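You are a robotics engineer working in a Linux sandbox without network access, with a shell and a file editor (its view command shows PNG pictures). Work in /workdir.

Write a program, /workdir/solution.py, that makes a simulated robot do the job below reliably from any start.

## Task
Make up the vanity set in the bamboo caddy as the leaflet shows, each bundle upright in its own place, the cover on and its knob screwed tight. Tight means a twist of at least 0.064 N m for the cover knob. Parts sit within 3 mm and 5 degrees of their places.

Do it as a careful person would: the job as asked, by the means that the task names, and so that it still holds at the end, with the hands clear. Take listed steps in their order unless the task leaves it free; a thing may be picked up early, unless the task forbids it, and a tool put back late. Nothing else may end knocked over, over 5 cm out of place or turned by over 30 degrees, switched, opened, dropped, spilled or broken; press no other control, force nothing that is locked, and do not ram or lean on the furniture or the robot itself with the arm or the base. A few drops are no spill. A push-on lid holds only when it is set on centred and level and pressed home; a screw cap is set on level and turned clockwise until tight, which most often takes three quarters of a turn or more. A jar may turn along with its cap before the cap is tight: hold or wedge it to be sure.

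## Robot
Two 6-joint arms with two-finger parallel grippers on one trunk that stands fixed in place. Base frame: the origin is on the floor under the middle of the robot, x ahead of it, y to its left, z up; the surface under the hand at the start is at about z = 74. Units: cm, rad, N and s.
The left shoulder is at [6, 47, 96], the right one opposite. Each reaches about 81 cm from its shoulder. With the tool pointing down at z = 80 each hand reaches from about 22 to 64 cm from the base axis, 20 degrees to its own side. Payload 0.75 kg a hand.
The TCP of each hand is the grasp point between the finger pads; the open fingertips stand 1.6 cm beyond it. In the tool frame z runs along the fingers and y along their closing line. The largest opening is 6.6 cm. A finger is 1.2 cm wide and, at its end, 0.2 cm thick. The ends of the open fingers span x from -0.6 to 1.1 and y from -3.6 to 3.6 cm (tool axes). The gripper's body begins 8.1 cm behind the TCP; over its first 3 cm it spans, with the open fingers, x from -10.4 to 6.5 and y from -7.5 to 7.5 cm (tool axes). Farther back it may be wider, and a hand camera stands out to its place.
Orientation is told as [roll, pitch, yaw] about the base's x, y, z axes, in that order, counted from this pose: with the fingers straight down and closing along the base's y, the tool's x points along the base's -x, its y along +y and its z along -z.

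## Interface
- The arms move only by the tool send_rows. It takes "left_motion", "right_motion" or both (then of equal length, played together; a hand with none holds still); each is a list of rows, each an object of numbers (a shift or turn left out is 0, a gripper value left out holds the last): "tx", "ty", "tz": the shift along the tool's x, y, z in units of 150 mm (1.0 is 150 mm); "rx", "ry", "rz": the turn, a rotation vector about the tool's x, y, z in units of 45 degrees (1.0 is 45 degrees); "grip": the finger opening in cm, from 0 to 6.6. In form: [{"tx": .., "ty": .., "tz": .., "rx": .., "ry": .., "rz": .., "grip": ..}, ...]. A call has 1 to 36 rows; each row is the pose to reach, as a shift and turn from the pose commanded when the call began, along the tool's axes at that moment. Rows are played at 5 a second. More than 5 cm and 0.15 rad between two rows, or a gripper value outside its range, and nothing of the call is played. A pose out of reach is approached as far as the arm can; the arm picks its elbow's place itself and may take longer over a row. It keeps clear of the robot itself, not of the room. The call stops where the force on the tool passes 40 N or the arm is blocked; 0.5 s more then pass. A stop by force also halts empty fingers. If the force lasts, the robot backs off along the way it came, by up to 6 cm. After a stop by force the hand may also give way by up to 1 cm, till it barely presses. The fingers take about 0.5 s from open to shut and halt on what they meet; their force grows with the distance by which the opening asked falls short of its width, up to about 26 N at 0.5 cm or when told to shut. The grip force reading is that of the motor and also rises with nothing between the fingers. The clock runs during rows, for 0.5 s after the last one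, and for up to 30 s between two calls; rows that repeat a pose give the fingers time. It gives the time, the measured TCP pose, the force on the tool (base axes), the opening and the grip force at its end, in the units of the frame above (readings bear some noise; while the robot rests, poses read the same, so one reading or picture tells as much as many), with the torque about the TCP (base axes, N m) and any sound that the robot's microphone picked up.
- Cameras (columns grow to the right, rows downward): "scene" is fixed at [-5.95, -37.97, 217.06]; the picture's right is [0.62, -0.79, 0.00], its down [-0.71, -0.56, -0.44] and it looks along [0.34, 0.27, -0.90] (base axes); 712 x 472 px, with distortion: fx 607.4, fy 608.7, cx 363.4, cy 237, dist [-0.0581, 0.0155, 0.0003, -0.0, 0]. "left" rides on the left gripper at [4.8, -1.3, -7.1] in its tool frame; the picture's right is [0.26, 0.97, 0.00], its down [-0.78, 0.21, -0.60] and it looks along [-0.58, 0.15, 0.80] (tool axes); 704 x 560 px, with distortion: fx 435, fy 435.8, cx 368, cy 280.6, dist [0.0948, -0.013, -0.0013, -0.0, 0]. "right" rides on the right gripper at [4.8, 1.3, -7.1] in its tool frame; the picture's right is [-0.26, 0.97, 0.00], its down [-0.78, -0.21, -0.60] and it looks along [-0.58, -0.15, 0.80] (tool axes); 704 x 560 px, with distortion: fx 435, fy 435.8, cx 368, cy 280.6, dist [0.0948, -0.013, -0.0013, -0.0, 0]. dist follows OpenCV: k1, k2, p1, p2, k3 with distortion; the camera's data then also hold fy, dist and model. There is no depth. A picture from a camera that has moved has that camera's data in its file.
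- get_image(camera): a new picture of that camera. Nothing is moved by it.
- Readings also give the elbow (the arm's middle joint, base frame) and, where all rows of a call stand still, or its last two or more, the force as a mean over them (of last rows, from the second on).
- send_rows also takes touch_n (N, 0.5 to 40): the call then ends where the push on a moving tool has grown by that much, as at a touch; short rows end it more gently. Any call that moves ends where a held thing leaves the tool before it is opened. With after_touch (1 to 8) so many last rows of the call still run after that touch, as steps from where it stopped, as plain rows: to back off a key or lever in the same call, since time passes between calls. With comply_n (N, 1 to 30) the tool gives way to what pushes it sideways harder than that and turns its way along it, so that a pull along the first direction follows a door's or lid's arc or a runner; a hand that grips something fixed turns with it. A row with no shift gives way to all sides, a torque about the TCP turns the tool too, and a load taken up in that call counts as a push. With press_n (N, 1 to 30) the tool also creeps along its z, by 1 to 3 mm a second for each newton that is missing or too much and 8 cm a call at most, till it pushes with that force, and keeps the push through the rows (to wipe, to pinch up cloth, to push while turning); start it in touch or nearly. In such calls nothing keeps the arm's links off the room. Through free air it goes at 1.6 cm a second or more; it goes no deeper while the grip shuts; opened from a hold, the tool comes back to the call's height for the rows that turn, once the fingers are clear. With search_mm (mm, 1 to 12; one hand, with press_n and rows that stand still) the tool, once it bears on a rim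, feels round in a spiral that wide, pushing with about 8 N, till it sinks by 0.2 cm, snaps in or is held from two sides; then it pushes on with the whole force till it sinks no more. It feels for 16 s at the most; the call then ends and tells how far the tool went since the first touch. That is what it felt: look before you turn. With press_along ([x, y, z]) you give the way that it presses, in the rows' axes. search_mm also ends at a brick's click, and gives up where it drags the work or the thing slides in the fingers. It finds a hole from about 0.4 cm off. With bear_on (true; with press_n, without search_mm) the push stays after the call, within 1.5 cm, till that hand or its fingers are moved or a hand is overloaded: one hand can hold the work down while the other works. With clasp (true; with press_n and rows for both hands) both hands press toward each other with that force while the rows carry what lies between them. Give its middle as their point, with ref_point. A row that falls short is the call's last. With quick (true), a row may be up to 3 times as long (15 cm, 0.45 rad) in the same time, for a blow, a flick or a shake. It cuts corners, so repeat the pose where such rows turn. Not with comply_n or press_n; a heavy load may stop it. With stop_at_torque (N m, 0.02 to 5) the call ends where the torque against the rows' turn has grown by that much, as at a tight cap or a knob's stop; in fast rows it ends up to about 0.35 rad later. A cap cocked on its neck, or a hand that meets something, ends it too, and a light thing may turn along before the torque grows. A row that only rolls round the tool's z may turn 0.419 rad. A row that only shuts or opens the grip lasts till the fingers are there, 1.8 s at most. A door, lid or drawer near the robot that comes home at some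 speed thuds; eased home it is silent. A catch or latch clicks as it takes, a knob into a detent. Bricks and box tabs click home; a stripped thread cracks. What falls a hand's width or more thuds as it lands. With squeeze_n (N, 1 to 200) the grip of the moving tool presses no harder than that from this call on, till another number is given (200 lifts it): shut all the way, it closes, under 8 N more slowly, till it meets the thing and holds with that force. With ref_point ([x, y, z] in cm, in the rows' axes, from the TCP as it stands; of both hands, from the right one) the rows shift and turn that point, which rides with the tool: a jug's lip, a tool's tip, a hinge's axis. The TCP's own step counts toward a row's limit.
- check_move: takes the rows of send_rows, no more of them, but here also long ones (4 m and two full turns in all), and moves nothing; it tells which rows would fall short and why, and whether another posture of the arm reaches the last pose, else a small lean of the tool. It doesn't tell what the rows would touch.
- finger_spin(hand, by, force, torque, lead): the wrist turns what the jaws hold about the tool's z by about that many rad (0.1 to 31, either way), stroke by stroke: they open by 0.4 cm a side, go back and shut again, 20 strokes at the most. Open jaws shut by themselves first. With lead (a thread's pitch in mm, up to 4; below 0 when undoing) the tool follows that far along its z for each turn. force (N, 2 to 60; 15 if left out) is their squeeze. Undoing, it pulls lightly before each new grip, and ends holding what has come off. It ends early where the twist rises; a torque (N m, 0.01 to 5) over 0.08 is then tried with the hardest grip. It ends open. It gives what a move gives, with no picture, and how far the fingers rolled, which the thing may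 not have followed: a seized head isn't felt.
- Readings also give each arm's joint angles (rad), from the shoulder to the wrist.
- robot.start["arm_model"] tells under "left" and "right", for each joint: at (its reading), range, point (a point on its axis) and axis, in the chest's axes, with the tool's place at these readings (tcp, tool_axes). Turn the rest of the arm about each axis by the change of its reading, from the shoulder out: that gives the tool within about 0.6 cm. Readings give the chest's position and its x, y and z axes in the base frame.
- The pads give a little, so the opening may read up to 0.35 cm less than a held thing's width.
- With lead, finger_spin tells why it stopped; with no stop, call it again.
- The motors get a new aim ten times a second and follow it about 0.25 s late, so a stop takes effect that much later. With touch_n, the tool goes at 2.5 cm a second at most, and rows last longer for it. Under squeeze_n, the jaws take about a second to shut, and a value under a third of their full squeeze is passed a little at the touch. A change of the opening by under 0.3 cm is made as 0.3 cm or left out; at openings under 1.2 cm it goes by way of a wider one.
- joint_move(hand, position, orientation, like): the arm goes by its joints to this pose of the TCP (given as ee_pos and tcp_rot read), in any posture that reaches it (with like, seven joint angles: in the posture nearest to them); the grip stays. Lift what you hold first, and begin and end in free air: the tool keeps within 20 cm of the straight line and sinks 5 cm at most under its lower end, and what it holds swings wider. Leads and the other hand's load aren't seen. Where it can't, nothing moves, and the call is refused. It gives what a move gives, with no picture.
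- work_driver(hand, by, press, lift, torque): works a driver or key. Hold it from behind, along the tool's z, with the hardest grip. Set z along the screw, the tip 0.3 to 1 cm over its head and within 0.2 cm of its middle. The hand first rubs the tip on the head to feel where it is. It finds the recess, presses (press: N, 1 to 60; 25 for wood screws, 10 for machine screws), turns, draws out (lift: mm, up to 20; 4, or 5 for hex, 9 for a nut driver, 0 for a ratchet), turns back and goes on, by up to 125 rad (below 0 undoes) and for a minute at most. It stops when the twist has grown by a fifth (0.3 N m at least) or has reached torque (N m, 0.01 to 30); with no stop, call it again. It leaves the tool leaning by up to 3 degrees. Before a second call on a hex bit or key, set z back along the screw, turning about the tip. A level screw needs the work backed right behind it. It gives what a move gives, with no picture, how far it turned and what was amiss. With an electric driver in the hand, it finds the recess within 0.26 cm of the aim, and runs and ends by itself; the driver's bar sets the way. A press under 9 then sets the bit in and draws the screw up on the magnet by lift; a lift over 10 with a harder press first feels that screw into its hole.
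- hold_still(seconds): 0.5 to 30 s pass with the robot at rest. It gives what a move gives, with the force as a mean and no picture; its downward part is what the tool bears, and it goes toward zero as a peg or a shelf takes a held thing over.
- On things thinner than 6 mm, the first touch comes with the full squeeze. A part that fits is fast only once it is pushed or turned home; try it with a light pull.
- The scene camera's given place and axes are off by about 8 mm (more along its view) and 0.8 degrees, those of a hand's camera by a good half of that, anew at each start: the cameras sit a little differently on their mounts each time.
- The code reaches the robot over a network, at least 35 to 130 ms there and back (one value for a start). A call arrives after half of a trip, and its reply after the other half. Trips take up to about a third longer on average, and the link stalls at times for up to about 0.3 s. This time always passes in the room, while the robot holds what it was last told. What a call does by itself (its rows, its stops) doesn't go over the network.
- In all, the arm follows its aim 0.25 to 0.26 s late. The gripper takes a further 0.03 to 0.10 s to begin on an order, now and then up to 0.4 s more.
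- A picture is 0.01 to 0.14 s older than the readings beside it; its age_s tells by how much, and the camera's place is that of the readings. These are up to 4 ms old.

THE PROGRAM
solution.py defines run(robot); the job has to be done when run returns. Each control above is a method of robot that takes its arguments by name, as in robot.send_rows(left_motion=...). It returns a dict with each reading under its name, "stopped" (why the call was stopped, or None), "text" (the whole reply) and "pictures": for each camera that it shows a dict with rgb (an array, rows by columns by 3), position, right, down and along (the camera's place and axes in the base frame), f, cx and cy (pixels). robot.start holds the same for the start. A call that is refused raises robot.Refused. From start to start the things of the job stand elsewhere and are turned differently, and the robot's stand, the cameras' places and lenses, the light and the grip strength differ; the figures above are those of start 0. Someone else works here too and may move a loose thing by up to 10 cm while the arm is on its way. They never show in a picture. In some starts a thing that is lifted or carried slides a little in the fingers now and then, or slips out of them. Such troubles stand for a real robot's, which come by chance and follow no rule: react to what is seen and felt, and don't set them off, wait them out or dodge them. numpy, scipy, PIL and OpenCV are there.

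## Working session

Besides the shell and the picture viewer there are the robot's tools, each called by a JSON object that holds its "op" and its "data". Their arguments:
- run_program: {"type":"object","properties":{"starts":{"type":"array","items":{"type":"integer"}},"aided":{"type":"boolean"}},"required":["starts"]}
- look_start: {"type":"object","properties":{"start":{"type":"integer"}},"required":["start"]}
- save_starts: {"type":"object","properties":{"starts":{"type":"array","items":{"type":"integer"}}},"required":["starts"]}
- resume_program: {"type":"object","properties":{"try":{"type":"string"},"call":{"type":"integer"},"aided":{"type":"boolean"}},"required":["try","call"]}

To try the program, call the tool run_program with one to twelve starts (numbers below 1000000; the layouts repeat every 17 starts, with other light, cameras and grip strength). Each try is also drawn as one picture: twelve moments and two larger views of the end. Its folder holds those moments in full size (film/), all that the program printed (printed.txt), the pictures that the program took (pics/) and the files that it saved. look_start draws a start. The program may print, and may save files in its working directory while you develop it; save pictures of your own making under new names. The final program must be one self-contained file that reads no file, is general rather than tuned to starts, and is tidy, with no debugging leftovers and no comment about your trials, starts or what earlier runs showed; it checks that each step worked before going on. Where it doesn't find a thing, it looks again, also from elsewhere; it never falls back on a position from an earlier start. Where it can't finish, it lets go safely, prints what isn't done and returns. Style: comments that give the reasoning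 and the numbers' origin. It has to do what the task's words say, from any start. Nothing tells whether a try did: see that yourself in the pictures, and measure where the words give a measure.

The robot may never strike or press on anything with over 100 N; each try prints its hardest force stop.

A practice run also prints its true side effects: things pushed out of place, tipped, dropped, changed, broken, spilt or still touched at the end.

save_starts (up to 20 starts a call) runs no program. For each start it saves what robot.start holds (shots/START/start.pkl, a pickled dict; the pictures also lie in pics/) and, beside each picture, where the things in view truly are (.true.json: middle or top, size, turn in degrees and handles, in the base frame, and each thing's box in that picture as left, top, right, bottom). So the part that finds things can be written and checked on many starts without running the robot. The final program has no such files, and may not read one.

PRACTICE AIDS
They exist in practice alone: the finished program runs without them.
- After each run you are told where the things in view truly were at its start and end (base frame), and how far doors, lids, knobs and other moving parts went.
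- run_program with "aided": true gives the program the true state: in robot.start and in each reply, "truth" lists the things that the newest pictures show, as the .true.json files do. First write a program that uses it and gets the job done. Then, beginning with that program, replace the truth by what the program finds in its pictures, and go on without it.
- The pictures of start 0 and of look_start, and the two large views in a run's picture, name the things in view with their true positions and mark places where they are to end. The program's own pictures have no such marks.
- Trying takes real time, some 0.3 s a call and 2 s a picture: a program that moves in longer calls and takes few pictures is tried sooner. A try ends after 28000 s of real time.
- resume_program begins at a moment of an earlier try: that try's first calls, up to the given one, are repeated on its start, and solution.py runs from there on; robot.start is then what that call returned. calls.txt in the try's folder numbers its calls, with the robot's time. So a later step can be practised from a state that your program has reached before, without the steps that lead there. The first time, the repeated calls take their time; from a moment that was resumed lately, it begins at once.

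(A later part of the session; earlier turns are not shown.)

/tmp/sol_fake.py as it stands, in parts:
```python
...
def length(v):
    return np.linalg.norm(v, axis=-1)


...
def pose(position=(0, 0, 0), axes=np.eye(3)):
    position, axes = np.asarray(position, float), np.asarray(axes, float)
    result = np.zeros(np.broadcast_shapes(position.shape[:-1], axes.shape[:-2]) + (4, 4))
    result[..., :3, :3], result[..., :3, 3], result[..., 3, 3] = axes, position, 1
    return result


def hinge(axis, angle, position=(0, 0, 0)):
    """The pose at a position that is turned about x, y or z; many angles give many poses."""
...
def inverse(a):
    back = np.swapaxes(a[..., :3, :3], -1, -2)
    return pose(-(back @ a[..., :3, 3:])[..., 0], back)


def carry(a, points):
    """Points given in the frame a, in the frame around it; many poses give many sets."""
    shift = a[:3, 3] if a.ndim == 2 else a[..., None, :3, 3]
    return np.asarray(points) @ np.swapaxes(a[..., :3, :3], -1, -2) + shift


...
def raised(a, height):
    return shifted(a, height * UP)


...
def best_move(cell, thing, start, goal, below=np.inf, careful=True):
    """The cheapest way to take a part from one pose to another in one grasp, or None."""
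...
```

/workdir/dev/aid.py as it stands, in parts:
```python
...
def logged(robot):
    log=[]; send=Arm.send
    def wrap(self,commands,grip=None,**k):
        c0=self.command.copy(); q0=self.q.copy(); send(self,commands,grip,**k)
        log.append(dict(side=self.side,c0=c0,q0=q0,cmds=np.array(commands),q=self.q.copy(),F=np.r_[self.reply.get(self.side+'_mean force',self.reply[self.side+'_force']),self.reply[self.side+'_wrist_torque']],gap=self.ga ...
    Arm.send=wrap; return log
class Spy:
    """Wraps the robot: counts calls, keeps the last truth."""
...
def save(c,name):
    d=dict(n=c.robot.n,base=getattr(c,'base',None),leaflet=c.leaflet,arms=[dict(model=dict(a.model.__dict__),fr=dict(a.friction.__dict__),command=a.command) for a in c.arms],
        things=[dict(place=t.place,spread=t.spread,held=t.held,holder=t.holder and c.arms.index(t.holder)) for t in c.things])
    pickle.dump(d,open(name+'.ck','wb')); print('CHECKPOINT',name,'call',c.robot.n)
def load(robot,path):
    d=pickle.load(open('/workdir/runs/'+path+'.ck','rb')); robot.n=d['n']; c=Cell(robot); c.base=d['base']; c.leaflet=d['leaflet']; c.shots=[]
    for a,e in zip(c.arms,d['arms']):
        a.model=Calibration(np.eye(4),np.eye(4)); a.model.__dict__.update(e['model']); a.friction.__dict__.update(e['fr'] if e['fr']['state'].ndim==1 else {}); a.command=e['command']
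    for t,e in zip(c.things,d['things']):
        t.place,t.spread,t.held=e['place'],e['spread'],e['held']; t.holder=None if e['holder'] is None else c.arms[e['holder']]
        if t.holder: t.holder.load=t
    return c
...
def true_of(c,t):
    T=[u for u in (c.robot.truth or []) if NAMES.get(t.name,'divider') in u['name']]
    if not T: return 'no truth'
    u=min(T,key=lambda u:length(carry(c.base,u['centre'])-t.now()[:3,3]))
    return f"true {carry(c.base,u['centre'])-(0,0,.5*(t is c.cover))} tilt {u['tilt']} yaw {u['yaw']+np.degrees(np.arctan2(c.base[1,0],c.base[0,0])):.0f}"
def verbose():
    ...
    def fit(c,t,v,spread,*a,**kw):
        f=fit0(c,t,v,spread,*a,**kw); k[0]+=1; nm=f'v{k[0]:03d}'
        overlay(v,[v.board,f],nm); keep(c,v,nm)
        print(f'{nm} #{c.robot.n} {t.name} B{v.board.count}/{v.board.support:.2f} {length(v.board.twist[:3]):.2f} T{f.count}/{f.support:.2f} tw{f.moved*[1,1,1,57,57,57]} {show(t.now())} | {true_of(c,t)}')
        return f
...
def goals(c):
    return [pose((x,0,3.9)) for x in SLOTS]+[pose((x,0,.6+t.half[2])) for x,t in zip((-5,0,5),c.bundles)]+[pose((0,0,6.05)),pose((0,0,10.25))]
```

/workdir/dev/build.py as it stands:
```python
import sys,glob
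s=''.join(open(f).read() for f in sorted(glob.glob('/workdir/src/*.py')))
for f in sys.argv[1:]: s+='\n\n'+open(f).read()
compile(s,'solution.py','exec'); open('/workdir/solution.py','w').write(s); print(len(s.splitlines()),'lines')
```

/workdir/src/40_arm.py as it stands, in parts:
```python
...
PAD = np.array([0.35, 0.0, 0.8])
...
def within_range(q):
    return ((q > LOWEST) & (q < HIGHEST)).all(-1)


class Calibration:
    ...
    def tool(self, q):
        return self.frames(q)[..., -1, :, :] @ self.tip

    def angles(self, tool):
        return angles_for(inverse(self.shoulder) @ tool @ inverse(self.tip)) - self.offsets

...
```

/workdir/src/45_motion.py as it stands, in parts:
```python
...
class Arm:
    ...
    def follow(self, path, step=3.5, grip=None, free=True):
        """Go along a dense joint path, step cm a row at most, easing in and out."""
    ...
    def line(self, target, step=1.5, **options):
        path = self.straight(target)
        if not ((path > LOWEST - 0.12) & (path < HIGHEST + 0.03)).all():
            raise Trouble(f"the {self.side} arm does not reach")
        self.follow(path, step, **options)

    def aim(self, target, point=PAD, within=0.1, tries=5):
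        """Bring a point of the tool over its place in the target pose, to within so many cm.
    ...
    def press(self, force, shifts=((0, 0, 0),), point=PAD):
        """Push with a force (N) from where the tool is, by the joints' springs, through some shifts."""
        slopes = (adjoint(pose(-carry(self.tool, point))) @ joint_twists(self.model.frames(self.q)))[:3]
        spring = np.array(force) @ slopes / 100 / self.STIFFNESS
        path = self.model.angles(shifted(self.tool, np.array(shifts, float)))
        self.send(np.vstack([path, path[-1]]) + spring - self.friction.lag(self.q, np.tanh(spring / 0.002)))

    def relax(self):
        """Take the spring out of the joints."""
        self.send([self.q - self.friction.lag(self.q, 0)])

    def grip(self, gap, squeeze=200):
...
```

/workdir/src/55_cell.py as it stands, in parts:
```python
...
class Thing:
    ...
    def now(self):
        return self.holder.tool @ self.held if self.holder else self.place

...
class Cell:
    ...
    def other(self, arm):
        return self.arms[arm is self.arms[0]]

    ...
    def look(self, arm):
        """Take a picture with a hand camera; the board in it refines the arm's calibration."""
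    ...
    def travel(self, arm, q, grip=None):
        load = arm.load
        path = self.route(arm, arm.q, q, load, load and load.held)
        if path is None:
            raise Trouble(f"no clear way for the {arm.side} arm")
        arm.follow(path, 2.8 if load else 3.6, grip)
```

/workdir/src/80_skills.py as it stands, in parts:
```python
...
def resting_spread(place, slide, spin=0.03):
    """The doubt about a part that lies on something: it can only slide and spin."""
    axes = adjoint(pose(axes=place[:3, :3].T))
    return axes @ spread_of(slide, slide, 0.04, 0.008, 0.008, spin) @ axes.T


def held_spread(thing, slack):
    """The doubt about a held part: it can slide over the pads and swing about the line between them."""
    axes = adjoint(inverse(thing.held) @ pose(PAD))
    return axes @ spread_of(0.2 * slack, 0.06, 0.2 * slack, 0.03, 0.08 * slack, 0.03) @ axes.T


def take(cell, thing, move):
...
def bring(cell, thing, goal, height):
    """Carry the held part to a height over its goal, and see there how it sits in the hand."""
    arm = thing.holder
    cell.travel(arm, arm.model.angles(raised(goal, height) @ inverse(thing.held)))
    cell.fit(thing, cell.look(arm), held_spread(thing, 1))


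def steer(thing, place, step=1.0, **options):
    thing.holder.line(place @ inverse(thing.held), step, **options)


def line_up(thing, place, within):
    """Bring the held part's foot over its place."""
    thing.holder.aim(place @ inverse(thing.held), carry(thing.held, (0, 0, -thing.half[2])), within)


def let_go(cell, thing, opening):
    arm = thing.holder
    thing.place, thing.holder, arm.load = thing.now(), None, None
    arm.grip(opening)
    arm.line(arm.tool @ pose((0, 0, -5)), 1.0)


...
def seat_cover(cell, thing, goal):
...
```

View /workdir/start0/pics/000_scene.png

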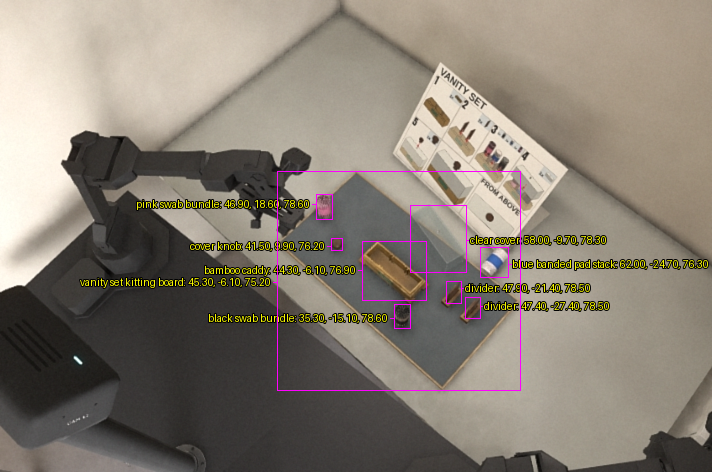

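```bash
cd /workdir && tail -n 40 runs/012_start3/printed.txt; ls runs/012_start3 | head -80; cat dev/cmp.py dev/sh.py dev/fake.py dev/plan_test.py dev/e3.py; cat shots/0/pics/000_scene.true.json | head -c 3000
```

```text
     #336 r n21 lag[ -4   1 -10   1  13 -12] F[-3. -6.  0.] M[0.12 0.02 0.04] gap 2.71 gf 7.3 [ 0.03  0.09 11.13]
stroke 17 z 10.25 true [ 0.   0.  10.4] tilt 0 yaw 55 | true [0.  0.  6.1] tilt 0 yaw 0
     #338 r n1 lag[  2   8 -11   0  17   0] F[-3. -6. -2.] M[ 0.07 -0.06  0.01] gap 2.71 gf 6.8 [ 0.07 -0.01 11.3 ]
     #339 r n3 lag[  2   8 -11  -2  10   0] F[2. 2. 1.] M[-0.04  0.04 -0.01] gap 3.61 gf 0.1 [-0.03  0.1  11.33]
     #340 r n19 lag[  6   2 -14  -7  17  12] F[-5. -5. -1.] M[ 0.01 -0.05 -0.03] gap 3.61 gf 0.0 [-0.04  0.03 11.23]
     #341 r n3 lag[  6   6 -14   2  10   5] F[2. 2. 5.] M[-0.12  0.01 -0.07] gap 2.67 gf 7.2 [-0.23 -0.   11.06]
     #342 r n2 lag[  6   6 -14   2   8   5] F[3. 4. 3.] M[-0.1   0.1  -0.04] gap 2.67 gf 6.8 [-0.25  0.03 11.06]
CHECKPOINT s17 call 342
     #343 r n21 lag[ -6  -7   7   1  -2 -10] F[-4. -7.  0.] M[0.05 0.02 0.09] gap 2.67 gf 7.2 [ 0.1   0.16 10.98]
stroke 18 z 10.10 true [-0.01 -0.1  10.4 ] tilt 0 yaw -44 | true [-0.01 -0.1   6.1 ] tilt 0 yaw 0
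     #345 r n1 lag[  4   8 -10  -2  14   1] F[-3. -5. -2.] M[ 0.05 -0.14  0.  ] gap 2.67 gf 7.1 [ 0.02  0.03 11.11]
     #346 r n3 lag[  2   8 -12   3  14   1] F[-4. -3.  1.] M[ 0.01 -0.03 -0.03] gap 3.56 gf 0.0 [ 0.01  0.07 11.16]
     #347 r n19 lag[ 4  3 -8 -3  8  9] F[-5. -5.  0.] M[ 0.04 -0.04 -0.08] gap 3.56 gf 0.1 [-0.03  0.1  10.85]
     #348 r n3 lag[  4   5 -13  -5  13   9] F[-6. -5.  0.] M[ 0.02 -0.05 -0.05] gap 2.69 gf 6.1 [-0.01  0.11 10.87]
     #349 r n2 lag[  4   5 -13  -3  13   9] F[-5. -5. -0.] M[-0.01 -0.04 -0.06] gap 2.69 gf 5.9 [-0.04  0.09 10.88]
CHECKPOINT s18 call 349
     #350 r n21 lag[ -5  -1  -2   4   5 -11] F[-5. -6.  1.] M[0.08 0.05 0.09] gap 2.67 gf 7.4 [ 0.01  0.03 10.82]
stroke 19 z 9.94 true [ 0.   0.  10.4] tilt 0 yaw 223 | true [0.  0.  6.1] tilt 0 yaw 0
     #352 r n1 lag[ 1 10 -6 -3  8  1] F[-2. -3.  1.] M[0.16 0.03 0.02] gap 2.67 gf 7.6 [ 0.05  0.01 10.81]
     #353 r n3 lag[ 1 10 -6  0  9  1] F[-2. -2. -1.] M[ 0.03 -0.03 -0.01] gap 3.56 gf 0.0 [ 0.03 -0.05 10.79]
     #354 r n19 lag[  3   5 -16  -4  16  10] F[-4. -5.  0.] M[ 0.01 -0.05 -0.05] gap 3.56 gf 0.1 [-0.01  0.11 10.86]
     #355 r n3 lag[  3   5 -14   0  13   2] F[-3. -2. -0.] M[ 0.02 -0.07 -0.07] gap 2.69 gf 6.9 [-0.07  0.08 10.83]
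     #356 r n2 lag[  3   5 -14   0  13   2] F[-3. -3.  0.] M[ 0.01 -0.04 -0.05] gap 2.69 gf 7.0 [-0.07  0.08 10.83]
CHECKPOINT s19 call 356
     #357 r n21 lag[ -4   5 -15   1  15 -11] F[-4. -7. -0.] M[ 0.05 -0.08  0.04] gap 2.69 gf 6.5 [-0.04  0.05 10.7 ]
stroke 20 z 9.82 true [ 0.   0.  10.4] tilt 0 yaw 130 | true [0.  0.  6.1] tilt 0 yaw 0
     #359 r n1 lag[  0  10 -12   1  16   1] F[-4. -6. -1.] M[ 0.03 -0.07  0.01] gap 2.69 gf 6.8 [-0.01 -0.02 10.82]
     #360 r n3 lag[  0  10 -10   1   5   1] F[ 1.  2. -0.] M[-0.02  0.05 -0.06] gap 3.59 gf 0.1 [-0.16  0.07 10.79]
     #361 r n19 lag[  5   3 -11  -4  14  11] F[-5. -4. -1.] M[ 0.01 -0.05 -0.04] gap 3.59 gf 0.0 [-0.04  0.01 10.71]
     #362 r n3 lag[  5   5 -15  -3  16  11] F[-3. -3. -1.] M[-0.01  0.06 -0.01] gap 2.71 gf 6.1 [-0.08  0.02 10.72]
     #363 r n2 lag[  5   5 -15  -3  16  11] F[-3. -3.  1.] M[0.  0.1 0. ] gap 2.71 gf 6.2 [-0.08  0.02 10.72]
CHECKPOINT s20 call 363
     #364 r n21 lag[-4 -4  0  1  5 -4] F[-3. -6.  1.] M[-0.04 -0.03  0.11] gap 2.71 gf 7.8 [-0.01  0.   10.63]
stroke 21 z 9.76 true [ 0.   0.  10.3] tilt 0 yaw 36 | true [0.  0.  6.1] tilt 0 yaw 0
     #366 r n1 lag[  0  11 -11  -1  16   1] F[-3. -5. -1.] M[ 0.1  -0.07  0.02] gap 2.71 gf 7.8 [ 0.07 -0.06 10.67]
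     #367 r n3 lag[  0  11 -11  -1   9   1] F[1. 1. 1.] M[-0.03  0.07 -0.07] gap 3.61 gf 0.0 [-0.06  0.02 10.7 ]
     #368 r n19 lag[  6   2 -10  -8  15  14] F[-5. -5.  0.] M[ 0.04 -0.03 -0.05] gap 3.61 gf 0.0 [-0.03 -0.07 10.59]
     #369 r n3 lag[  4   2 -11  -1   9   7] F[2. 3. 6.] M[-0.09  0.09 -0.01] gap 2.71 gf 7.3 [-0.14  0.05 10.68]
     #370 r n2 lag[  4   2 -10  -1   8   7] F[3. 3. 7.] M[-0.1   0.06 -0.05] gap 2.71 gf 7.4 [-0.14  0.05 10.65]
CHECKPOINT s21 call 370
calls.txt
done5.ck
film
film.png
log.pkl
on.ck
over.ck
pics
printed.txt
s0.ck
s1.ck
s10.ck
s11.ck
s12.ck
s13.ck
s14.ck
s15.ck
s16.ck
s17.ck
s18.ck
s19.ck
s2.ck
s20.ck
s21.ck
s3.ck
s4.ck
s5.ck
s6.ck
s7.ck
s8.ck
s9.ck
shots.pkl
solution.py
took5.ck
took6.ck
v001.jpg
v002.jpg
v003.jpg
v004.jpg
v005.jpg
v006.jpg
v007.jpg
v008.jpg
v009.jpg
v010.jpg
v011.jpg
v012.jpg
v013.jpg
import sys,pickle,glob,json; import numpy as np
G={}; exec(compile(''.join(open(f).read() for f in sorted(glob.glob('/workdir/src/*.py')))+open('/workdir/dev/aid.py').read(),'src','exec'),G); globals().update(G)
def pic_of(s):
    f,c,d=s['lens']; return Picture(dict(rgb=s['rgb'],f=f[0],fy=f[1],cx=c[0],cy=c[1],dist=d,right=[1,0,0],down=[0,1,0],along=[0,0,1],position=[0,0,0]))
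def shots(run): return pickle.load(open(glob.glob(f'/workdir/runs/{run}*/shots.pkl')[0],'rb'))
def render(pic,cam,things):
    u,v=np.meshgrid(np.arange(pic.size[0]),np.arange(pic.size[1])); r=pic.rays(np.stack([u,v],-1).reshape(-1,2))@cam[:3,:3].T
    d,m,n,l,o=trace(things,cam[:3,3],r); return shade(m,n,l).reshape(*u.shape,3).astype(np.uint8)
def wire(im,pic,cam,shape,place,col=(255,0,0),k=1,o=(0,0),solids=None):
    for s in (solids or shape.solids):
        for a,b,*_ in s.edges:
            P=carry(inverse(cam)@place,np.linspace(s.points[a],s.points[b],16)); P=P[P[:,2]>1]
            if len(P)>1: cv2.polylines(im,[np.round(((pic.project(P)-o+.5)*k-.5)*16).astype(np.int32)],False,col,1,cv2.LINE_AA,4)
def sheet(ims,cols,out='/tmp/s.png',scale=1):
    ims=[cv2.resize(np.clip(i,0,255).astype(np.uint8),None,fx=scale,fy=scale,interpolation=cv2.INTER_AREA) for i in ims]
    h=max(i.shape[0] for i in ims); w=max(i.shape[1] for i in ims); W=np.zeros((h*((len(ims)+cols-1)//cols),w*cols,3),np.uint8)
    for k,i in enumerate(ims): W[k//cols*h:k//cols*h+i.shape[0],k%cols*w:k%cols*w+i.shape[1]]=i if i.ndim==3 else i[...,None]
    cv2.imwrite(out,W[...,::-1])
def stretch(im,lo=2,hi=98):
    im=cv2.GaussianBlur(im.astype(np.float32),(0,0),.8); a,b=np.percentile(im,[lo,hi]); return np.clip((im-a)/(b-a)*255,0,255).astype(np.uint8)
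class NoRobot:
    start=pickle.load(open('/workdir/shots/3/start.pkl','rb'))
def cell_of(s):
    c=Cell(NoRobot)
    for t in c.things: t.place=s['things'][t.name]
    v=View(pic_of(s),s['camera'],s['spread'],[(hand_shape(g),t) for g,t in zip(s['gaps'],s['tools'])]); v.arm=None
    return c,v
def marks(v,fits):
    im=v.picture.rgb.copy()
    for f in fits:
        if f.count:
            for p,g in zip(f.found.pixels,f.good): x,y=np.round(p).astype(int); im[y:y+2,x:x+2]=(0,255,0) if g else (255,0,0)
    return im
import sys,cv2,numpy as np,glob
d=sys.argv[1]; names=sys.argv[2:]; ims=[]
for n in names:
    for f in sorted(glob.glob(f'/workdir/runs/{d}*/{n}*')): ims.append(cv2.imread(f))
cols=2 if len(ims)<=4 else 3 if len(ims)<=9 else 4
s=min(1,1500/cols/ims[0].shape[1]); ims=[cv2.resize(i,None,fx=s,fy=s,interpolation=cv2.INTER_AREA) for i in ims]
h=max(i.shape[0] for i in ims); w=max(i.shape[1] for i in ims); W=np.zeros((h*((len(ims)+cols-1)//cols),w*cols,3),np.uint8)
for k,i in enumerate(ims): W[k//cols*h:k//cols*h+i.shape[0],k%cols*w:k%cols*w+i.shape[1]]=i
cv2.imwrite('/tmp/s.png',W)
"""A kinematic stand-in for the robot, to catch slips in the code before a real try."""
import sys,os,json,pickle,numpy as np
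os.makedirs('/tmp/fake',exist_ok=True); os.chdir('/tmp/fake')
G={}; exec(compile(open('/workdir/solution.py').read(),'/workdir/solution.py','exec'),G); globals().update(G)
class Fake:
    class Refused(Exception): pass
    def __init__(s,st):
        s.start=pickle.load(open(f'/workdir/shots/{st}/start.pkl','rb')); s.start['truth']=json.load(open(f'/workdir/shots/{st}/pics/000_scene.true.json'))['things']
        s.o=dict(s.start); s.calls=0
    def send_rows(s,**k):
        s.calls+=1
        for h,sg in (('left',-1),('right',1)):
            if h+'_motion' not in k: continue
            m=np.array([sg,1,1,sg,1,sg]); T=chain(np.delete(s.o[h+'_joint angles'],2)*m)[-1]; prev=T
            assert len(k[h+'_motion'])<=36
            for r in k[h+'_motion']:
                P=nudge(T,np.array([r[a] for a in('tx','ty','tz','rx','ry','rz')])*np.repeat([15,np.pi/4],3)); d=twist_between(prev,P); prev=P
                assert length(d[:3])<5 and length(d[3:])<.15,d
                if 'grip' in r: s.o[h+'_finger_gap']=r['grip']
            s.o[h+'_joint angles']=np.insert(angles_for(P)*m,2,0); s.o['time']+=.2*len(k[h+'_motion'])+.5
        return dict(s.o)
    def get_image(s,camera): return dict(s.o,pictures=s.start['pictures'])
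if __name__=='__main__':
    r=Fake(int(sys.argv[1])); G['run'](r); print('calls',r.calls,'time',r.o['time'])
import sys,time; sys.path.insert(0,'/workdir/dev')
from fake import *
def desc(c,t,start,m):
    if m is None: return 'NONE'
    a=m.arm; out=f'{a.side[0]} {m.cost:.1f}'
    for P in (start@m.relabel@m.grasp.tool,m.goal@m.grasp.tool):
        out+=f" {np.degrees(np.arccos(-P[2,2])):.0f}{'u' if P[2,0]>0 else 'd'}"
    return out
for st in range(17):
    c=truth_setup(Fake(st)); c.leaflet=None; t0=time.time(); s=f'{st:2d}'
    goals=[pose((x,0,3.9)) for x in SLOTS]+[pose((x,0,.6+t.half[2])) for x,t in zip((-5,0,5),c.bundles)]+[pose((0,0,6.15)),pose((0,0,10.45))]
    for t,g in zip(c.things,goals):
        m=best_move(c,t,t.place,g); s+=f' | {desc(c,t,t.place,m):14s}'; t.place=g
    print(s,round(time.time()-t0,1))
def run(robot):
    robot=Spy(robot); c=load(robot,'009_start3/done4'); verbose(); log=logged(Spy); c.cover.place=raised(c.cover.place,-.1)
    try:
        G=goals(c)
        for k in (5,6):
            t=c.things[k]; g=G[k]
            m=best_move(c,t,t.place,g); print(t.name,m.arm.side,m.cost,m.grasp.tool[:3,2:].T)
            o=c.other(m.arm)
            if length(o.q-o.park)>.2: c.travel(o,o.park)
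            take(c,t,m); save(c,f'took{k}')
            if k==6: break
            {'divider':insert_divider,'bundle':insert_bundle,'cover':seat_cover}[t.kind](c,t,m.goal); save(c,f'in{k}')
            let_go(c,t,m.grasp.opening); c.fit(t,c.look(m.arm),resting_spread(t.place,.2)); save(c,f'done{k}')
        arm=m.arm; g=m.goal
        bring(c,t,g,2.2); line_up(t,raised(g,1.4),.07); c.fit(t,c.look(arm),held_spread(t,.4)); line_up(t,raised(g,1.3),.07); save(c,'over')
        steer(t,raised(g,.3),.3,free=False); c.fit(t,c.look(arm),held_spread(t,.4)); arm.press((0,0,-3)); c.fit(t,c.look(arm),held_spread(t,.4)); save(c,'on')
    finally: pickle.dump(c.shots,open('shots.pkl','wb')); pickle.dump(log,open('log.pkl','wb'))
{"time_s": 0.0, "things": [{"name": "divider", "centre": [47.9, -21.4, 78.5], "size": [0.4, 4.3, 6.6], "yaw": -95.0, "tilt": 0, "foot_top_z": [75.2, 81.8], "box": [446, 281, 461, 303]}, {"name": "divider", "centre": [47.4, -27.4, 78.5], "size": [0.4, 4.3, 6.6], "yaw": -95.0, "tilt": 0, "foot_top_z": [75.2, 81.8], "box": [465, 297, 480, 318]}, {"name": "pink swab bundle", "centre": [46.9, 18.6, 78.6], "size": [3.7, 3.7, 7.5], "yaw": 121.0, "tilt": 0, "foot_top_z": [74.9, 82.4], "box": [316, 194, 332, 219]}, {"name": "blue banded pad stack", "centre": [62.0, -24.7, 76.3], "size": [3.7, 3.7, 6.9], "yaw": 83.0, "tilt": 80, "foot_top_z": [73.6, 79.0], "box": [480, 247, 508, 277]}, {"name": "black swab bundle", "centre": [35.3, -15.1, 78.6], "size": [3.7, 3.7, 7.5], "yaw": -142.0, "tilt": 0, "foot_top_z": [74.9, 82.4], "box": [394, 304, 410, 328]}, {"name": "clear cover", "centre": [58.0, -9.7, 78.3], "size": [16.2, 5.8, 6.8], "yaw": 70.0, "tilt": 0, "foot_top_z": [74.9, 81.7], "box": [410, 205, 466, 272]}, {"name": "cover knob", "centre": [41.5, 9.9, 76.2], "size":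 [2.8, 2.8, 2.6], "yaw": -27.0, "tilt": 0, "foot_top_z": [74.9, 77.5], "box": [331, 238, 342, 250]}, {"name": "bamboo caddy", "centre": [44.3, -6.1, 76.9], "size": [16.2, 5.8, 4.0], "yaw": -95.0, "tilt": 0, "foot_top_z": [74.9, 78.9], "box": [362, 241, 426, 300]}, {"name": "vanity set kitting board", "centre": [45.3, -6.1, 75.2], "size": [56.0, 30.0, 2.4], "yaw": -95.0, "tilt": 0, "foot_top_z": [74.0, 76.4], "box": [277, 171, 520, 390]}]}
```

```bash
cd /workdir && cat > dev/e5.py <<'EOF'
def run(robot):
    robot=Spy(robot); c=load(robot,'012_start3/s21'); verbose(); log=logged(Spy)
    d=pickle.load(open('/workdir/runs/012_start3/on.ck','rb'))
    try:
        t=c.knob; arm=c.arms[1]; held=d['things'][6]['held']
        c.look(arm); print(true_of(c,t),'|',true_of(c,c.cover), carry(arm.tool,PAD))
        rel=inverse(pose((0,0,10.3)))@arm.tool; rel[:3,3]=(0,0,.4)-rel[:3,:3]@PAD
        A=np.radians(np.arange(-180,181,5)); Q=arm.model.angles(pose((0,0,10.3))@hinge(Z,A)@rel); ok=within_range(Q)&(Q[:,2]>.7); print(''.join('#' if o else '.' for o in ok))
        hi=0; lo=-np.radians(92); z=10.27
        def arc(a,b,z): return arm.model.angles(pose((0,0,z))@hinge(Z,np.linspace(a,b,30))@rel)
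        for k in range(6):
            for a,b in zip(np.linspace(hi,lo,5),np.linspace(hi,lo,5)[1:]):
                arm.follow(arc(a,b,z),3.0,free=False)
                c.look(arm); print('stroke',k,'%.0f'%np.degrees(b),true_of(c,t),'|',true_of(c,c.cover))
            arm.relax(); arm.grip(3.6); save(c,f'o{k}'); arm.follow(arc(lo,hi,z),4.4); arm.aim(pose((0,0,z))@hinge(Z,hi)@rel,within=.15)
            if k<5: arm.grip(0,8)
        arm.line(arm.tool@pose((0,0,-5)))
    finally: pickle.dump(c.shots,open('shots.pkl','wb')); pickle.dump(log,open('log.pkl','wb'))
EOF
python3 dev/build.py dev/aid.py dev/e5.py
```

```text
1469 lines
```

{"op": "resume_program", "data": {"try": "012_start3", "call": 370, "aided": true}}

```text
start 3: the program crashed; ended at 736 s after 15 calls; force stops 0; side effects: none; picture: runs/013_start3/film.png
truly, at the start (base frame, cm): divider middle [49.2, -13.7, 78.5], turned -87.0 degrees; divider middle [49.6, -19.7, 78.5], turned -87.0 degrees; pink swab bundle middle [30.6, 12.2, 78.6], turned 175.0 degrees; blue banded pad stack middle [57.4, 17.7, 78.3], turned 51.0 degrees; black swab bundle middle [46.4, 17.7, 78.6], turned -122.0 degrees; clear cover middle [53.9, 1.6, 78.3], turned -87.0 degrees; cover knob middle [31.9, -15.0, 76.2], turned 95.0 degrees; bamboo caddy middle [43.4, 1.0, 76.9], turned -87.0 degrees; vanity set kitting board middle [44.4, 1.0, 75.2], turned -87.0 degrees
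truly, at the end (base frame, cm): divider middle [43.4, 3.5, 78.8], turned -87.0 degrees; divider middle [43.7, -1.5, 78.8], turned -87.0 degrees; pink swab bundle middle [43.2, 5.8, 79.2], turned 61.0 degrees; blue banded pad stack middle [43.5, 1.1, 78.9], turned -11.0 degrees; black swab bundle middle [43.7, -3.9, 79.2], turned 88.0 degrees; clear cover middle [43.5, 1.1, 81.5], turned -87.0 degrees; cover knob middle [42.9, 5.4, 85.3], turned -39.0 degrees; bamboo caddy middle [43.5, 1.1, 76.9], turned -87.0 degrees; vanity set kitting board middle [44.4, 1.1, 75.2], turned -87.0 degrees; vanity set leaflet middle [76.2, 1.3, 87.3], turned -75.0 degrees
23 true [-4.22 -0.18 10.4 ] tilt 90 yaw 47 | true [0.01 0.1  6.1 ] tilt 0 yaw 0
     #374 r n10 lag[-3 21 -6 -1  4 -5] F[4. 5. 0.] M[-0.05  0.06  0.04] gap 0.53 gf 8.2 [-0.01 -0.04 10.54]
stroke 0 -46 true [-4.22 -0.18 10.4 ] tilt 90 yaw 47 | true [0.01 0.1  6.1 ] tilt 0 yaw 0
     #376 r n10 lag[ -6  -9  10   7  -1 -11] F[-4. -5.  1.] M[-0.01 -0.07  0.02] gap 0.51 gf 8.0 [ 0.02 -0.05 10.74]
stroke 0 -69 true [-4.33 -0.37 10.4 ] tilt 90 yaw 48 | true [0.  0.  6.1] tilt 0 yaw 0
     #378 r n10 lag[ -4   6 -18   4  22 -13] F[-5. -6. -1.] M[0.05 0.01 0.09] gap 0.51 gf 7.6 [-0.06 -0.04 10.67]
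stroke 0 -92 true [-4.32 -0.27 10.4 ] tilt 90 yaw 47 | true [0.01 0.1  6.1 ] tilt 0 yaw 0
     #380 r n1 lag[  1  10 -12   2  15  -3] F[-0. -0. -0.] M[-0.06  0.   -0.03] gap 0.51 gf 7.6 [-0.08 -0.1  10.8 ]
     #381 r n3 lag[ 1 10 -5  4  2 -5] F[ 4.  4. -1.] M[-0.07  0.02  0.  ] gap 3.61 gf 0.0 [-0.19 -0.09 10.6 ]
CHECKPOINT o0 call 381
     #382 r n19 lag[ 4  2 -8 -5 13 11] F[-5. -6.  1.] M[ 0.05 -0.02 -0.04] gap 3.61 gf 0.1 [ 0.05  0.06 10.62]
     #383 r n3 lag[  4   2 -11  -1   9   5] F[2. 2. 6.] M[-0.15  0.03 -0.07] gap 0.46 gf 6.4 [-0.11  0.13 10.76]
     #384 r n2 lag[  4   2 -11  -1   9   5] F[3. 3. 6.] M[-0.09  0.04 -0.05] gap 0.46 gf 6.9 [-0.11  0.13 10.76]
     #385 r n10 lag[0 0 0 0 0 0] F[-2. -2. -0.] M[ 0.06  0.03 -0.08] gap 0.00 gf 19.5 [-0.05  0.02 10.84]
Traceback (most recent call last):
  File "solution.py", line 1464, in run
    arm.follow(arc(a,b,z),3.0,free=False)
    ~~~~~~~~~~^^^^^^^^^^^^^^^^^^^^^^^^^^^
  File "solution.py", line 841, in follow
    self.send(commands + [command] * (1 + (way[-1] > 3)), grip)
    ~~~~~~~~~^^^^^^^^^^^^^^^^^^^^^^^^^^^^^^^^^^^^^^^^^^^^^^^^^^
  File "solution.py", line 1401, in wrap
    c0=self.command.copy(); q0=self.q.copy(); send(self,commands,grip,**k)
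                                              ~~~~^^^^^^^^^^^^^^^^^^^^^^^^
  File "solution.py", line 1444, in send
    try: send0(a,commands,grip,**kw)
         ~~~~~^^^^^^^^^^^^^^^^^^^^^^
  File "solution.py", line 823, in send
    raise Trouble(f"the {self.side} arm was stopped: {self.reply['stopped']}")
<run_path>.Trouble: the right arm was stopped: stopped in row 4 (right hand): the held thing left the tool; the commanded pose is now the measured one
```

```bash
cd /workdir && cat > dev/e5.py <<'EOF'
def run(robot):
    robot=Spy(robot); c=load(robot,'009_start3/done4'); verbose(); log=logged(Spy); c.cover.place=raised(c.cover.place,-.1)
    try:
        G=goals(c)
        for k in (5,6):
            t=c.things[k]; g=G[k]
            m=best_move(c,t,t.place,g); print(t.name,m.arm.side,m.cost,m.grasp.tool[:3,2:].T)
            o=c.other(m.arm)
            if length(o.q-o.park)>.2: c.travel(o,o.park)
            take(c,t,m); save(c,f'took{k}')
            if k==6: break
            seat_cover(c,t,m.goal); let_go(c,t,m.grasp.opening); c.fit(t,c.look(m.arm),resting_spread(t.place,.2)); t.place=g; save(c,f'done{k}')
        arm=m.arm; g=m.goal
        bring(c,t,g,2.2); line_up(t,raised(g,1.4),.07); c.fit(t,c.look(arm),held_spread(t,.4)); line_up(t,raised(g,1.3),.07); save(c,'over')
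        steer(t,raised(g,.3),.3,free=False); arm.press((0,0,-3)); c.fit(t,c.look(arm),held_spread(t,.4)); save(c,'on')
        rel=inverse(pose(t.now()[:3,3]))@arm.tool; z=t.now()[2,3]
        A=np.radians(np.arange(-180,181,5)); Q=arm.model.angles(pose((0,0,z))@hinge(Z,A)@rel); ok=within_range(Q)&(Q[:,2]>.7); print(''.join('#' if o else '.' for o in ok))
        i=36; lo=hi=i
        while lo>0 and ok[lo-1]: lo-=1
        while hi<72 and ok[hi+1]: hi+=1
        lo,hi=A[lo],A[hi]; print(lo,hi); a0=0
        arm.load=None; t.place=pose((0,0,z)); t.holder=None
        def arc(a,b,z): return arm.model.angles(pose((0,0,z))@hinge(Z,np.linspace(a,b,30))@rel)
        last=None; still=0
        for k in range(40):
            arm.follow(arc(a0,lo,z-.1),4.0,free=False)
            z=max(10.25,z-.1*(a0-lo)/6.283)
            c.look(arm); s=true_of(c,t); print('stroke',k,'z %.2f'%z,s,'|',true_of(c,c.cover))
            yaw=int(s.split()[-1]); still+=last is not None and abs((yaw-last+180)%360-180)<20; last=yaw
            arm.relax(); arm.grip(3.6); save(c,f'o{k}')
            if still>=2: break
            arm.follow(arc(lo,hi,z),4.4); arm.aim(pose((0,0,z))@hinge(Z,hi)@rel,within=.15); arm.grip(0,8); a0=hi
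            if arm.gap<2: break
        arm.line(arm.tool@pose((0,0,-5)))
    finally: pickle.dump(c.shots,open('shots.pkl','wb')); pickle.dump(log,open('log.pkl','wb'))
EOF
python3 dev/build.py dev/aid.py dev/e5.py
```

```text
1486 lines
```

{"op": "resume_program", "data": {"try": "009_start3", "call": 170, "aided": true}}

```text
start 3: the program ran to its end; ended at 719 s after 216 calls; force stops 0; side effects: none; picture: runs/014_start3/film.png
truly, at the start (base frame, cm): divider middle [49.2, -13.7, 78.5], turned -87.0 degrees; divider middle [49.6, -19.7, 78.5], turned -87.0 degrees; pink swab bundle middle [30.6, 12.2, 78.6], turned 175.0 degrees; blue banded pad stack middle [57.4, 17.7, 78.3], turned 51.0 degrees; black swab bundle middle [46.4, 17.7, 78.6], turned -122.0 degrees; clear cover middle [53.9, 1.6, 78.3], turned -87.0 degrees; cover knob middle [31.9, -15.0, 76.2], turned 95.0 degrees; bamboo caddy middle [43.4, 1.0, 76.9], turned -87.0 degrees; vanity set kitting board middle [44.4, 1.0, 75.2], turned -87.0 degrees
truly, at the end (base frame, cm): divider middle [43.3, 3.5, 78.8], turned -87.0 degrees; divider middle [43.6, -1.5, 78.8], turned -87.0 degrees; pink swab bundle middle [43.2, 5.8, 79.2], turned 61.0 degrees; blue banded pad stack middle [43.5, 1.1, 78.9], turned -12.0 degrees; black swab bundle middle [43.6, -3.9, 79.2], turned 88.0 degrees; clear cover middle [43.4, 1.1, 81.5], turned -88.0 degrees; cover knob middle [43.4, 1.1, 85.2], turned -178.0 degrees; bamboo caddy middle [43.4, 1.0, 76.9], turned -87.0 degrees; vanity set kitting board middle [44.4, 1.1, 75.2], turned -87.0 degrees; vanity set leaflet middle [76.2, 1.3, 87.3], turned -75.0 degrees
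 lag[ 7  2 -8 -7  9  8] F[-6. -5. -0.] M[-0.02 -0.04 -0.07] gap 3.61 gf 0.2 [-0.1   0.06 10.95]
     #366 r n3 lag[  5   7 -18  -4  21   7] F[-6. -6. -0.] M[ 0.01 -0.03  0.01] gap 2.69 gf 6.4 [-0.03  0.05 10.95]
     #367 r n2 lag[  5   7 -18  -4  21   7] F[-6. -5.  1.] M[ 0.04 -0.04 -0.06] gap 2.69 gf 7.0 [-0.03  0.05 10.95]
     #368 r n22 lag[ -1   6 -19   0  19 -15] F[-4. -7. -0.] M[ 0.08 -0.08  0.17] gap 2.69 gf 6.2 [-0.07  0.01 10.88]
stroke 20 z 10.25 true [-0.09  0.11 10.3 ] tilt 0 yaw -79 | true [-0.09  0.11  6.1 ] tilt 0 yaw 0
     #370 r n1 lag[  2  11 -10   0  15  -3] F[-1. -2. -2.] M[-0.01 -0.04  0.  ] gap 2.69 gf 6.6 [-0.03 -0.1  10.96]
     #371 r n3 lag[ 2 11 -6  0  5 -3] F[ 0.  1. -0.] M[0.04 0.01 0.  ] gap 3.59 gf 0.1 [-0.13 -0.04 10.86]
CHECKPOINT o20 call 371
     #372 r n21 lag[  7  10 -29  -9  23  14] F[-6. -5. -0.] M[-0.02 -0.04 -0.04] gap 3.59 gf 0.1 [-0.13  0.11 11.  ]
     #373 r n3 lag[  7  10 -29  -6  23   8] F[-1. -0.  0.] M[-0.02  0.16  0.05] gap 2.71 gf 6.4 [-0.18  0.07 11.02]
     #374 r n2 lag[  7  10 -29  -6  23   8] F[-1. -0. -0.] M[-0.06  0.16  0.03] gap 2.71 gf 6.6 [-0.18  0.07 11.02]
     #375 r n22 lag[ -5  -2  -4   5   6 -14] F[-2. -5.  0.] M[0.01 0.05 0.12] gap 2.71 gf 8.0 [ 0.01  0.08 10.81]
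stroke 21 z 10.25 true [ 0.   0.  10.3] tilt 0 yaw -91 | true [0.  0.  6.1] tilt 0 yaw -1
     #377 r n1 lag[  2  12 -11   1  10  -1] F[ 1. -1. -1.] M[-0.04 -0.04  0.04] gap 2.71 gf 7.5 [-0.04  0.01 10.81]
     #378 r n3 lag[  2  12 -22  -3  19  -2] F[-3. -6. -0.] M[ 0.06  0.01 -0.04] gap 3.61 gf 0.1 [-0.04  0.12 11.17]
CHECKPOINT o21 call 378
     #379 r n21 lag[ 7 -3  0 -7  6 12] F[-5. -6.  0.] M[ 0.03 -0.04 -0.1 ] gap 3.61 gf 0.1 [-0.05 -0.08 10.9 ]
     #380 r n3 lag[ 6 -1 -4 -4 10  8] F[-2. -2.  0.] M[-0.06 -0.04 -0.08] gap 2.69 gf 6.7 [-0.05 -0.08 10.91]
     #381 r n2 lag[ 6 -1 -4 -4 10  8] F[-2. -4. -1.] M[-0.01 -0.01 -0.05] gap 2.69 gf 7.1 [-0.05 -0.08 10.91]
     #382 r n22 lag[ -5   3  -8   5   6 -17] F[-4. -7.  1.] M[0.04 0.02 0.12] gap 2.71 gf 7.6 [-0.02  0.11 10.67]
stroke 22 z 10.25 true [ 0.   0.  10.3] tilt 0 yaw -91 | true [0.  0.  6.1] tilt 0 yaw -1
     #384 r n1 lag[  2  14 -24  -1  21  -3] F[-4. -7. -1.] M[ 0.03 -0.08  0.03] gap 2.71 gf 7.9 [-0.07  0.11 10.96]
     #385 r n3 lag[  2  14 -19   3   9  -3] F[ 2.  3. -0.] M[-0.03  0.01 -0.01] gap 3.61 gf 0.1 [-0.24  0.11 10.81]
CHECKPOINT o22 call 385
     #386 r n9 lag[-4 30 -6 -2  7 -2] F[ 1.  2. -2.] M[-0.02 -0.01 -0.01] gap 3.61 gf 0.0 [-0.31 -1.51 15.25]
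```

```bash
cd /workdir && grep -B1 '^stroke' runs/014_start3/printed.txt | grep -v '^--' | cut -c1-150; tail -n 12 runs/014_start3/calls.txt | cut -c1-250
```

```text
     #226 r n13 lag[ -6   7 -24   2  21 -12] F[-6. -9.  2.] M[0.13 0.03 0.03] gap 2.65 gf 9.5 [-0.1   0.2  11.52]
stroke 0 z 10.78 true [-0.09  0.2  10.9 ] tilt 0 yaw 220 | true [-0.09  0.11  6.1 ] tilt 0 yaw 0
     #234 r n22 lag[ -3   1 -13   1  11  -6] F[-1. -3. -0.] M[-0.03  0.03  0.03] gap 2.71 gf 7.2 [-0.13  0.08 11.48]
stroke 1 z 10.75 true [-0.09  0.11 10.9 ] tilt 0 yaw 115 | true [-0.09  0.11  6.1 ] tilt 0 yaw 0
     #241 r n22 lag[-3 -8  5  1 -2 -9] F[-3. -6.  1.] M[0.01 0.05 0.11] gap 2.67 gf 6.9 [-0.1  0.  11.4]
stroke 2 z 10.72 true [-0.09  0.11 10.8 ] tilt 0 yaw 10 | true [-0.09  0.11  6.1 ] tilt 0 yaw 0
     #248 r n22 lag[ -4   8 -21   4  18 -12] F[-5. -6.  0.] M[ 0.13 -0.01  0.07] gap 2.71 gf 6.9 [-0.14  0.02 11.25]
stroke 3 z 10.69 true [-0.09  0.11 10.8 ] tilt 0 yaw 265 | true [-0.09  0.11  6.1 ] tilt 0 yaw 0
     #255 r n22 lag[-4 -2 -2  1  5 -8] F[-3. -7. -0.] M[0.09 0.02 0.05] gap 2.67 gf 6.9 [-0.08 -0.01 11.25]
stroke 4 z 10.66 true [ 0.   0.  10.8] tilt 0 yaw 160 | true [0.  0.  6.1] tilt 0 yaw 0
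     #262 r n22 lag[-5 -5 -1  3  7 -8] F[-3. -4.  0.] M[ 0.08 -0.02  0.07] gap 2.71 gf 6.3 [-0.03  0.06 11.37]
stroke 5 z 10.63 true [-0.1   0.01 10.7 ] tilt 0 yaw 55 | true [-0.1   0.01  6.1 ] tilt 0 yaw 0
     #269 r n22 lag[ -7   1  -9   0   7 -11] F[-2. -5. -0.] M[ 0.03 -0.07  0.1 ] gap 2.67 gf 7.1 [-0.    0.24 11.27]
stroke 6 z 10.60 true [ 0.   0.  10.7] tilt 0 yaw -50 | true [0.  0.  6.1] tilt 0 yaw 0
     #276 r n22 lag[ -5   5 -16   4  16 -14] F[-4. -7.  0.] M[ 0.1  -0.01  0.05] gap 2.71 gf 6.5 [-0.07  0.04 11.2 ]
stroke 7 z 10.57 true [ 0.   0.  10.7] tilt 0 yaw 205 | true [0.  0.  6.1] tilt 0 yaw 0
     #283 r n22 lag[-4 -2 -5  0  6 -8] F[-3. -6.  2.] M[ 0.14 -0.03  0.07] gap 2.67 gf 7.3 [-0.04  0.1  11.26]
stroke 8 z 10.55 true [ 0.   0.  10.7] tilt 0 yaw 100 | true [0.  0.  6.1] tilt 0 yaw 0
     #290 r n22 lag[ -4   1  -4   5   6 -10] F[-4. -5. -0.] M[ 0.   -0.05  0.09] gap 2.74 gf 7.0 [-0.09 -0.01 11.01]
stroke 9 z 10.52 true [-0.1   0.01 10.6 ] tilt 0 yaw -5 | true [0.  0.  6.1] tilt 0 yaw 0
     #297 r n22 lag[ -4   6 -17   1  20  -9] F[-4. -8.  0.] M[ 0.06 -0.04  0.09] gap 2.67 gf 7.9 [ 0.01  0.05 11.15]
stroke 10 z 10.49 true [ 0.   0.  10.6] tilt 0 yaw 249 | true [0.  0.  6.1] tilt 0 yaw 0
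     #304 r n22 lag[-5 -1 -2 -2  4 -9] F[-2. -6.  0.] M[0.04 0.03 0.05] gap 2.71 gf 6.5 [ 0.09  0.16 11.05]
stroke 11 z 10.46 true [-0.01 -0.1  10.6 ] tilt 0 yaw 144 | true [-0.01 -0.1   6.1 ] tilt 0 yaw 0
     #311 r n22 lag[ -5  -5  -2   4   4 -10] F[-4. -7.  1.] M[0.13 0.01 0.08] gap 2.67 gf 7.6 [-0.03  0.1  11.15]
stroke 12 z 10.43 true [ 0.   0.  10.5] tilt 0 yaw 40 | true [0.  0.  6.1] tilt 0 yaw 0
     #318 r n22 lag[ -3  -3   2   4   4 -11] F[-2. -5.  1.] M[0.01 0.03 0.07] gap 2.71 gf 6.0 [-0.02 -0.06 10.98]
stroke 13 z 10.40 true [ 0.   0.  10.5] tilt 0 yaw -65 | true [0.  0.  6.1] tilt 0 yaw 0
     #325 r n22 lag[ -4  -5   2   6   2 -12] F[-3. -5.  1.] M[ 0.14 -0.04  0.05] gap 2.67 gf 7.0 [-0.    0.06 10.99]
stroke 14 z 10.37 true [ 0.   0.  10.5] tilt 0 yaw 190 | true [0.  0.  6.1] tilt 0 yaw 0
     #332 r n22 lag[ -3   2 -14   2  17 -13] F[-4. -6.  1.] M[ 0.11 -0.06  0.09] gap 2.71 gf 6.5 [ 0.02  0.04 11.01]
stroke 15 z 10.34 true [ 0.   0.  10.5] tilt 0 yaw 85 | true [0.  0.  6.1] tilt 0 yaw 0
     #340 r n22 lag[-2 -6  9  0 -2 -6] F[-4. -7.  0.] M[0.02 0.06 0.04] gap 2.67 gf 7.0 [-0.04 -0.06 10.87]
stroke 16 z 10.31 true [ 0.   0.  10.4] tilt 0 yaw -20 | true [0.  0.  6.1] tilt 0 yaw 0
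     #347 r n22 lag[ -4   0  -8   2   7 -10] F[-3. -4.  1.] M[-0.1   0.01  0.04] gap 2.71 gf 6.3 [-0.1   0.11 11.  ]
stroke 17 z 10.28 true [-0.09  0.11 10.4 ] tilt 0 yaw 236 | true [-0.09  0.11  6.1 ] tilt 0 yaw 0
     #354 r n22 lag[ -2   8 -21   0  18 -13] F[-4. -6.  0.] M[0.12 0.03 0.09] gap 2.67 gf 7.2 [-0.11  0.04 10.83]
stroke 18 z 10.25 true [-0.09  0.11 10.4 ] tilt 0 yaw 130 | true [-0.09  0.11  6.1 ] tilt 0 yaw 0
     #361 r n22 lag[ -3  -1  -3   6   6 -14] F[-4. -6.  0.] M[ 0.11 -0.02  0.08] gap 2.71 gf 5.9 [-0.08  0.   10.82]
stroke 19 z 10.25 true [-0.09  0.11 10.3 ] tilt 0 yaw 25 | true [-0.09  0.11  6.1 ] tilt 0 yaw 0
     #368 r n22 lag[ -1   6 -19   0  19 -15] F[-4. -7. -0.] M[ 0.08 -0.08  0.17] gap 2.69 gf 6.2 [-0.07  0.01 10.88]
stroke 20 z 10.25 true [-0.09  0.11 10.3 ] tilt 0 yaw -79 | true [-0.09  0.11  6.1 ] tilt 0 yaw 0
     #375 r n22 lag[ -5  -2  -4   5   6 -14] F[-2. -5.  0.] M[0.01 0.05 0.12] gap 2.71 gf 8.0 [ 0.01  0.08 10.81]
stroke 21 z 10.25 true [ 0.   0.  10.3] tilt 0 yaw -91 | true [0.  0.  6.1] tilt 0 yaw -1
     #382 r n22 lag[ -5   3  -8   5   6 -17] F[-4. -7.  1.] M[0.04 0.02 0.12] gap 2.71 gf 7.6 [-0.02  0.11 10.67]
stroke 22 z 10.25 true [ 0.   0.  10.3] tilt 0 yaw -91 | true [0.  0.  6.1] tilt 0 yaw -1
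375 699.6 s send_rows
376 699.6 s get_image
377 700.5 s send_rows
378 702.0 s send_rows
379 706.8 s send_rows
380 708.5 s send_rows
381 709.5 s send_rows
382 714.4 s send_rows
383 714.5 s get_image
384 715.4 s send_rows
385 716.7 s send_rows
386 719.1 s send_rows
```

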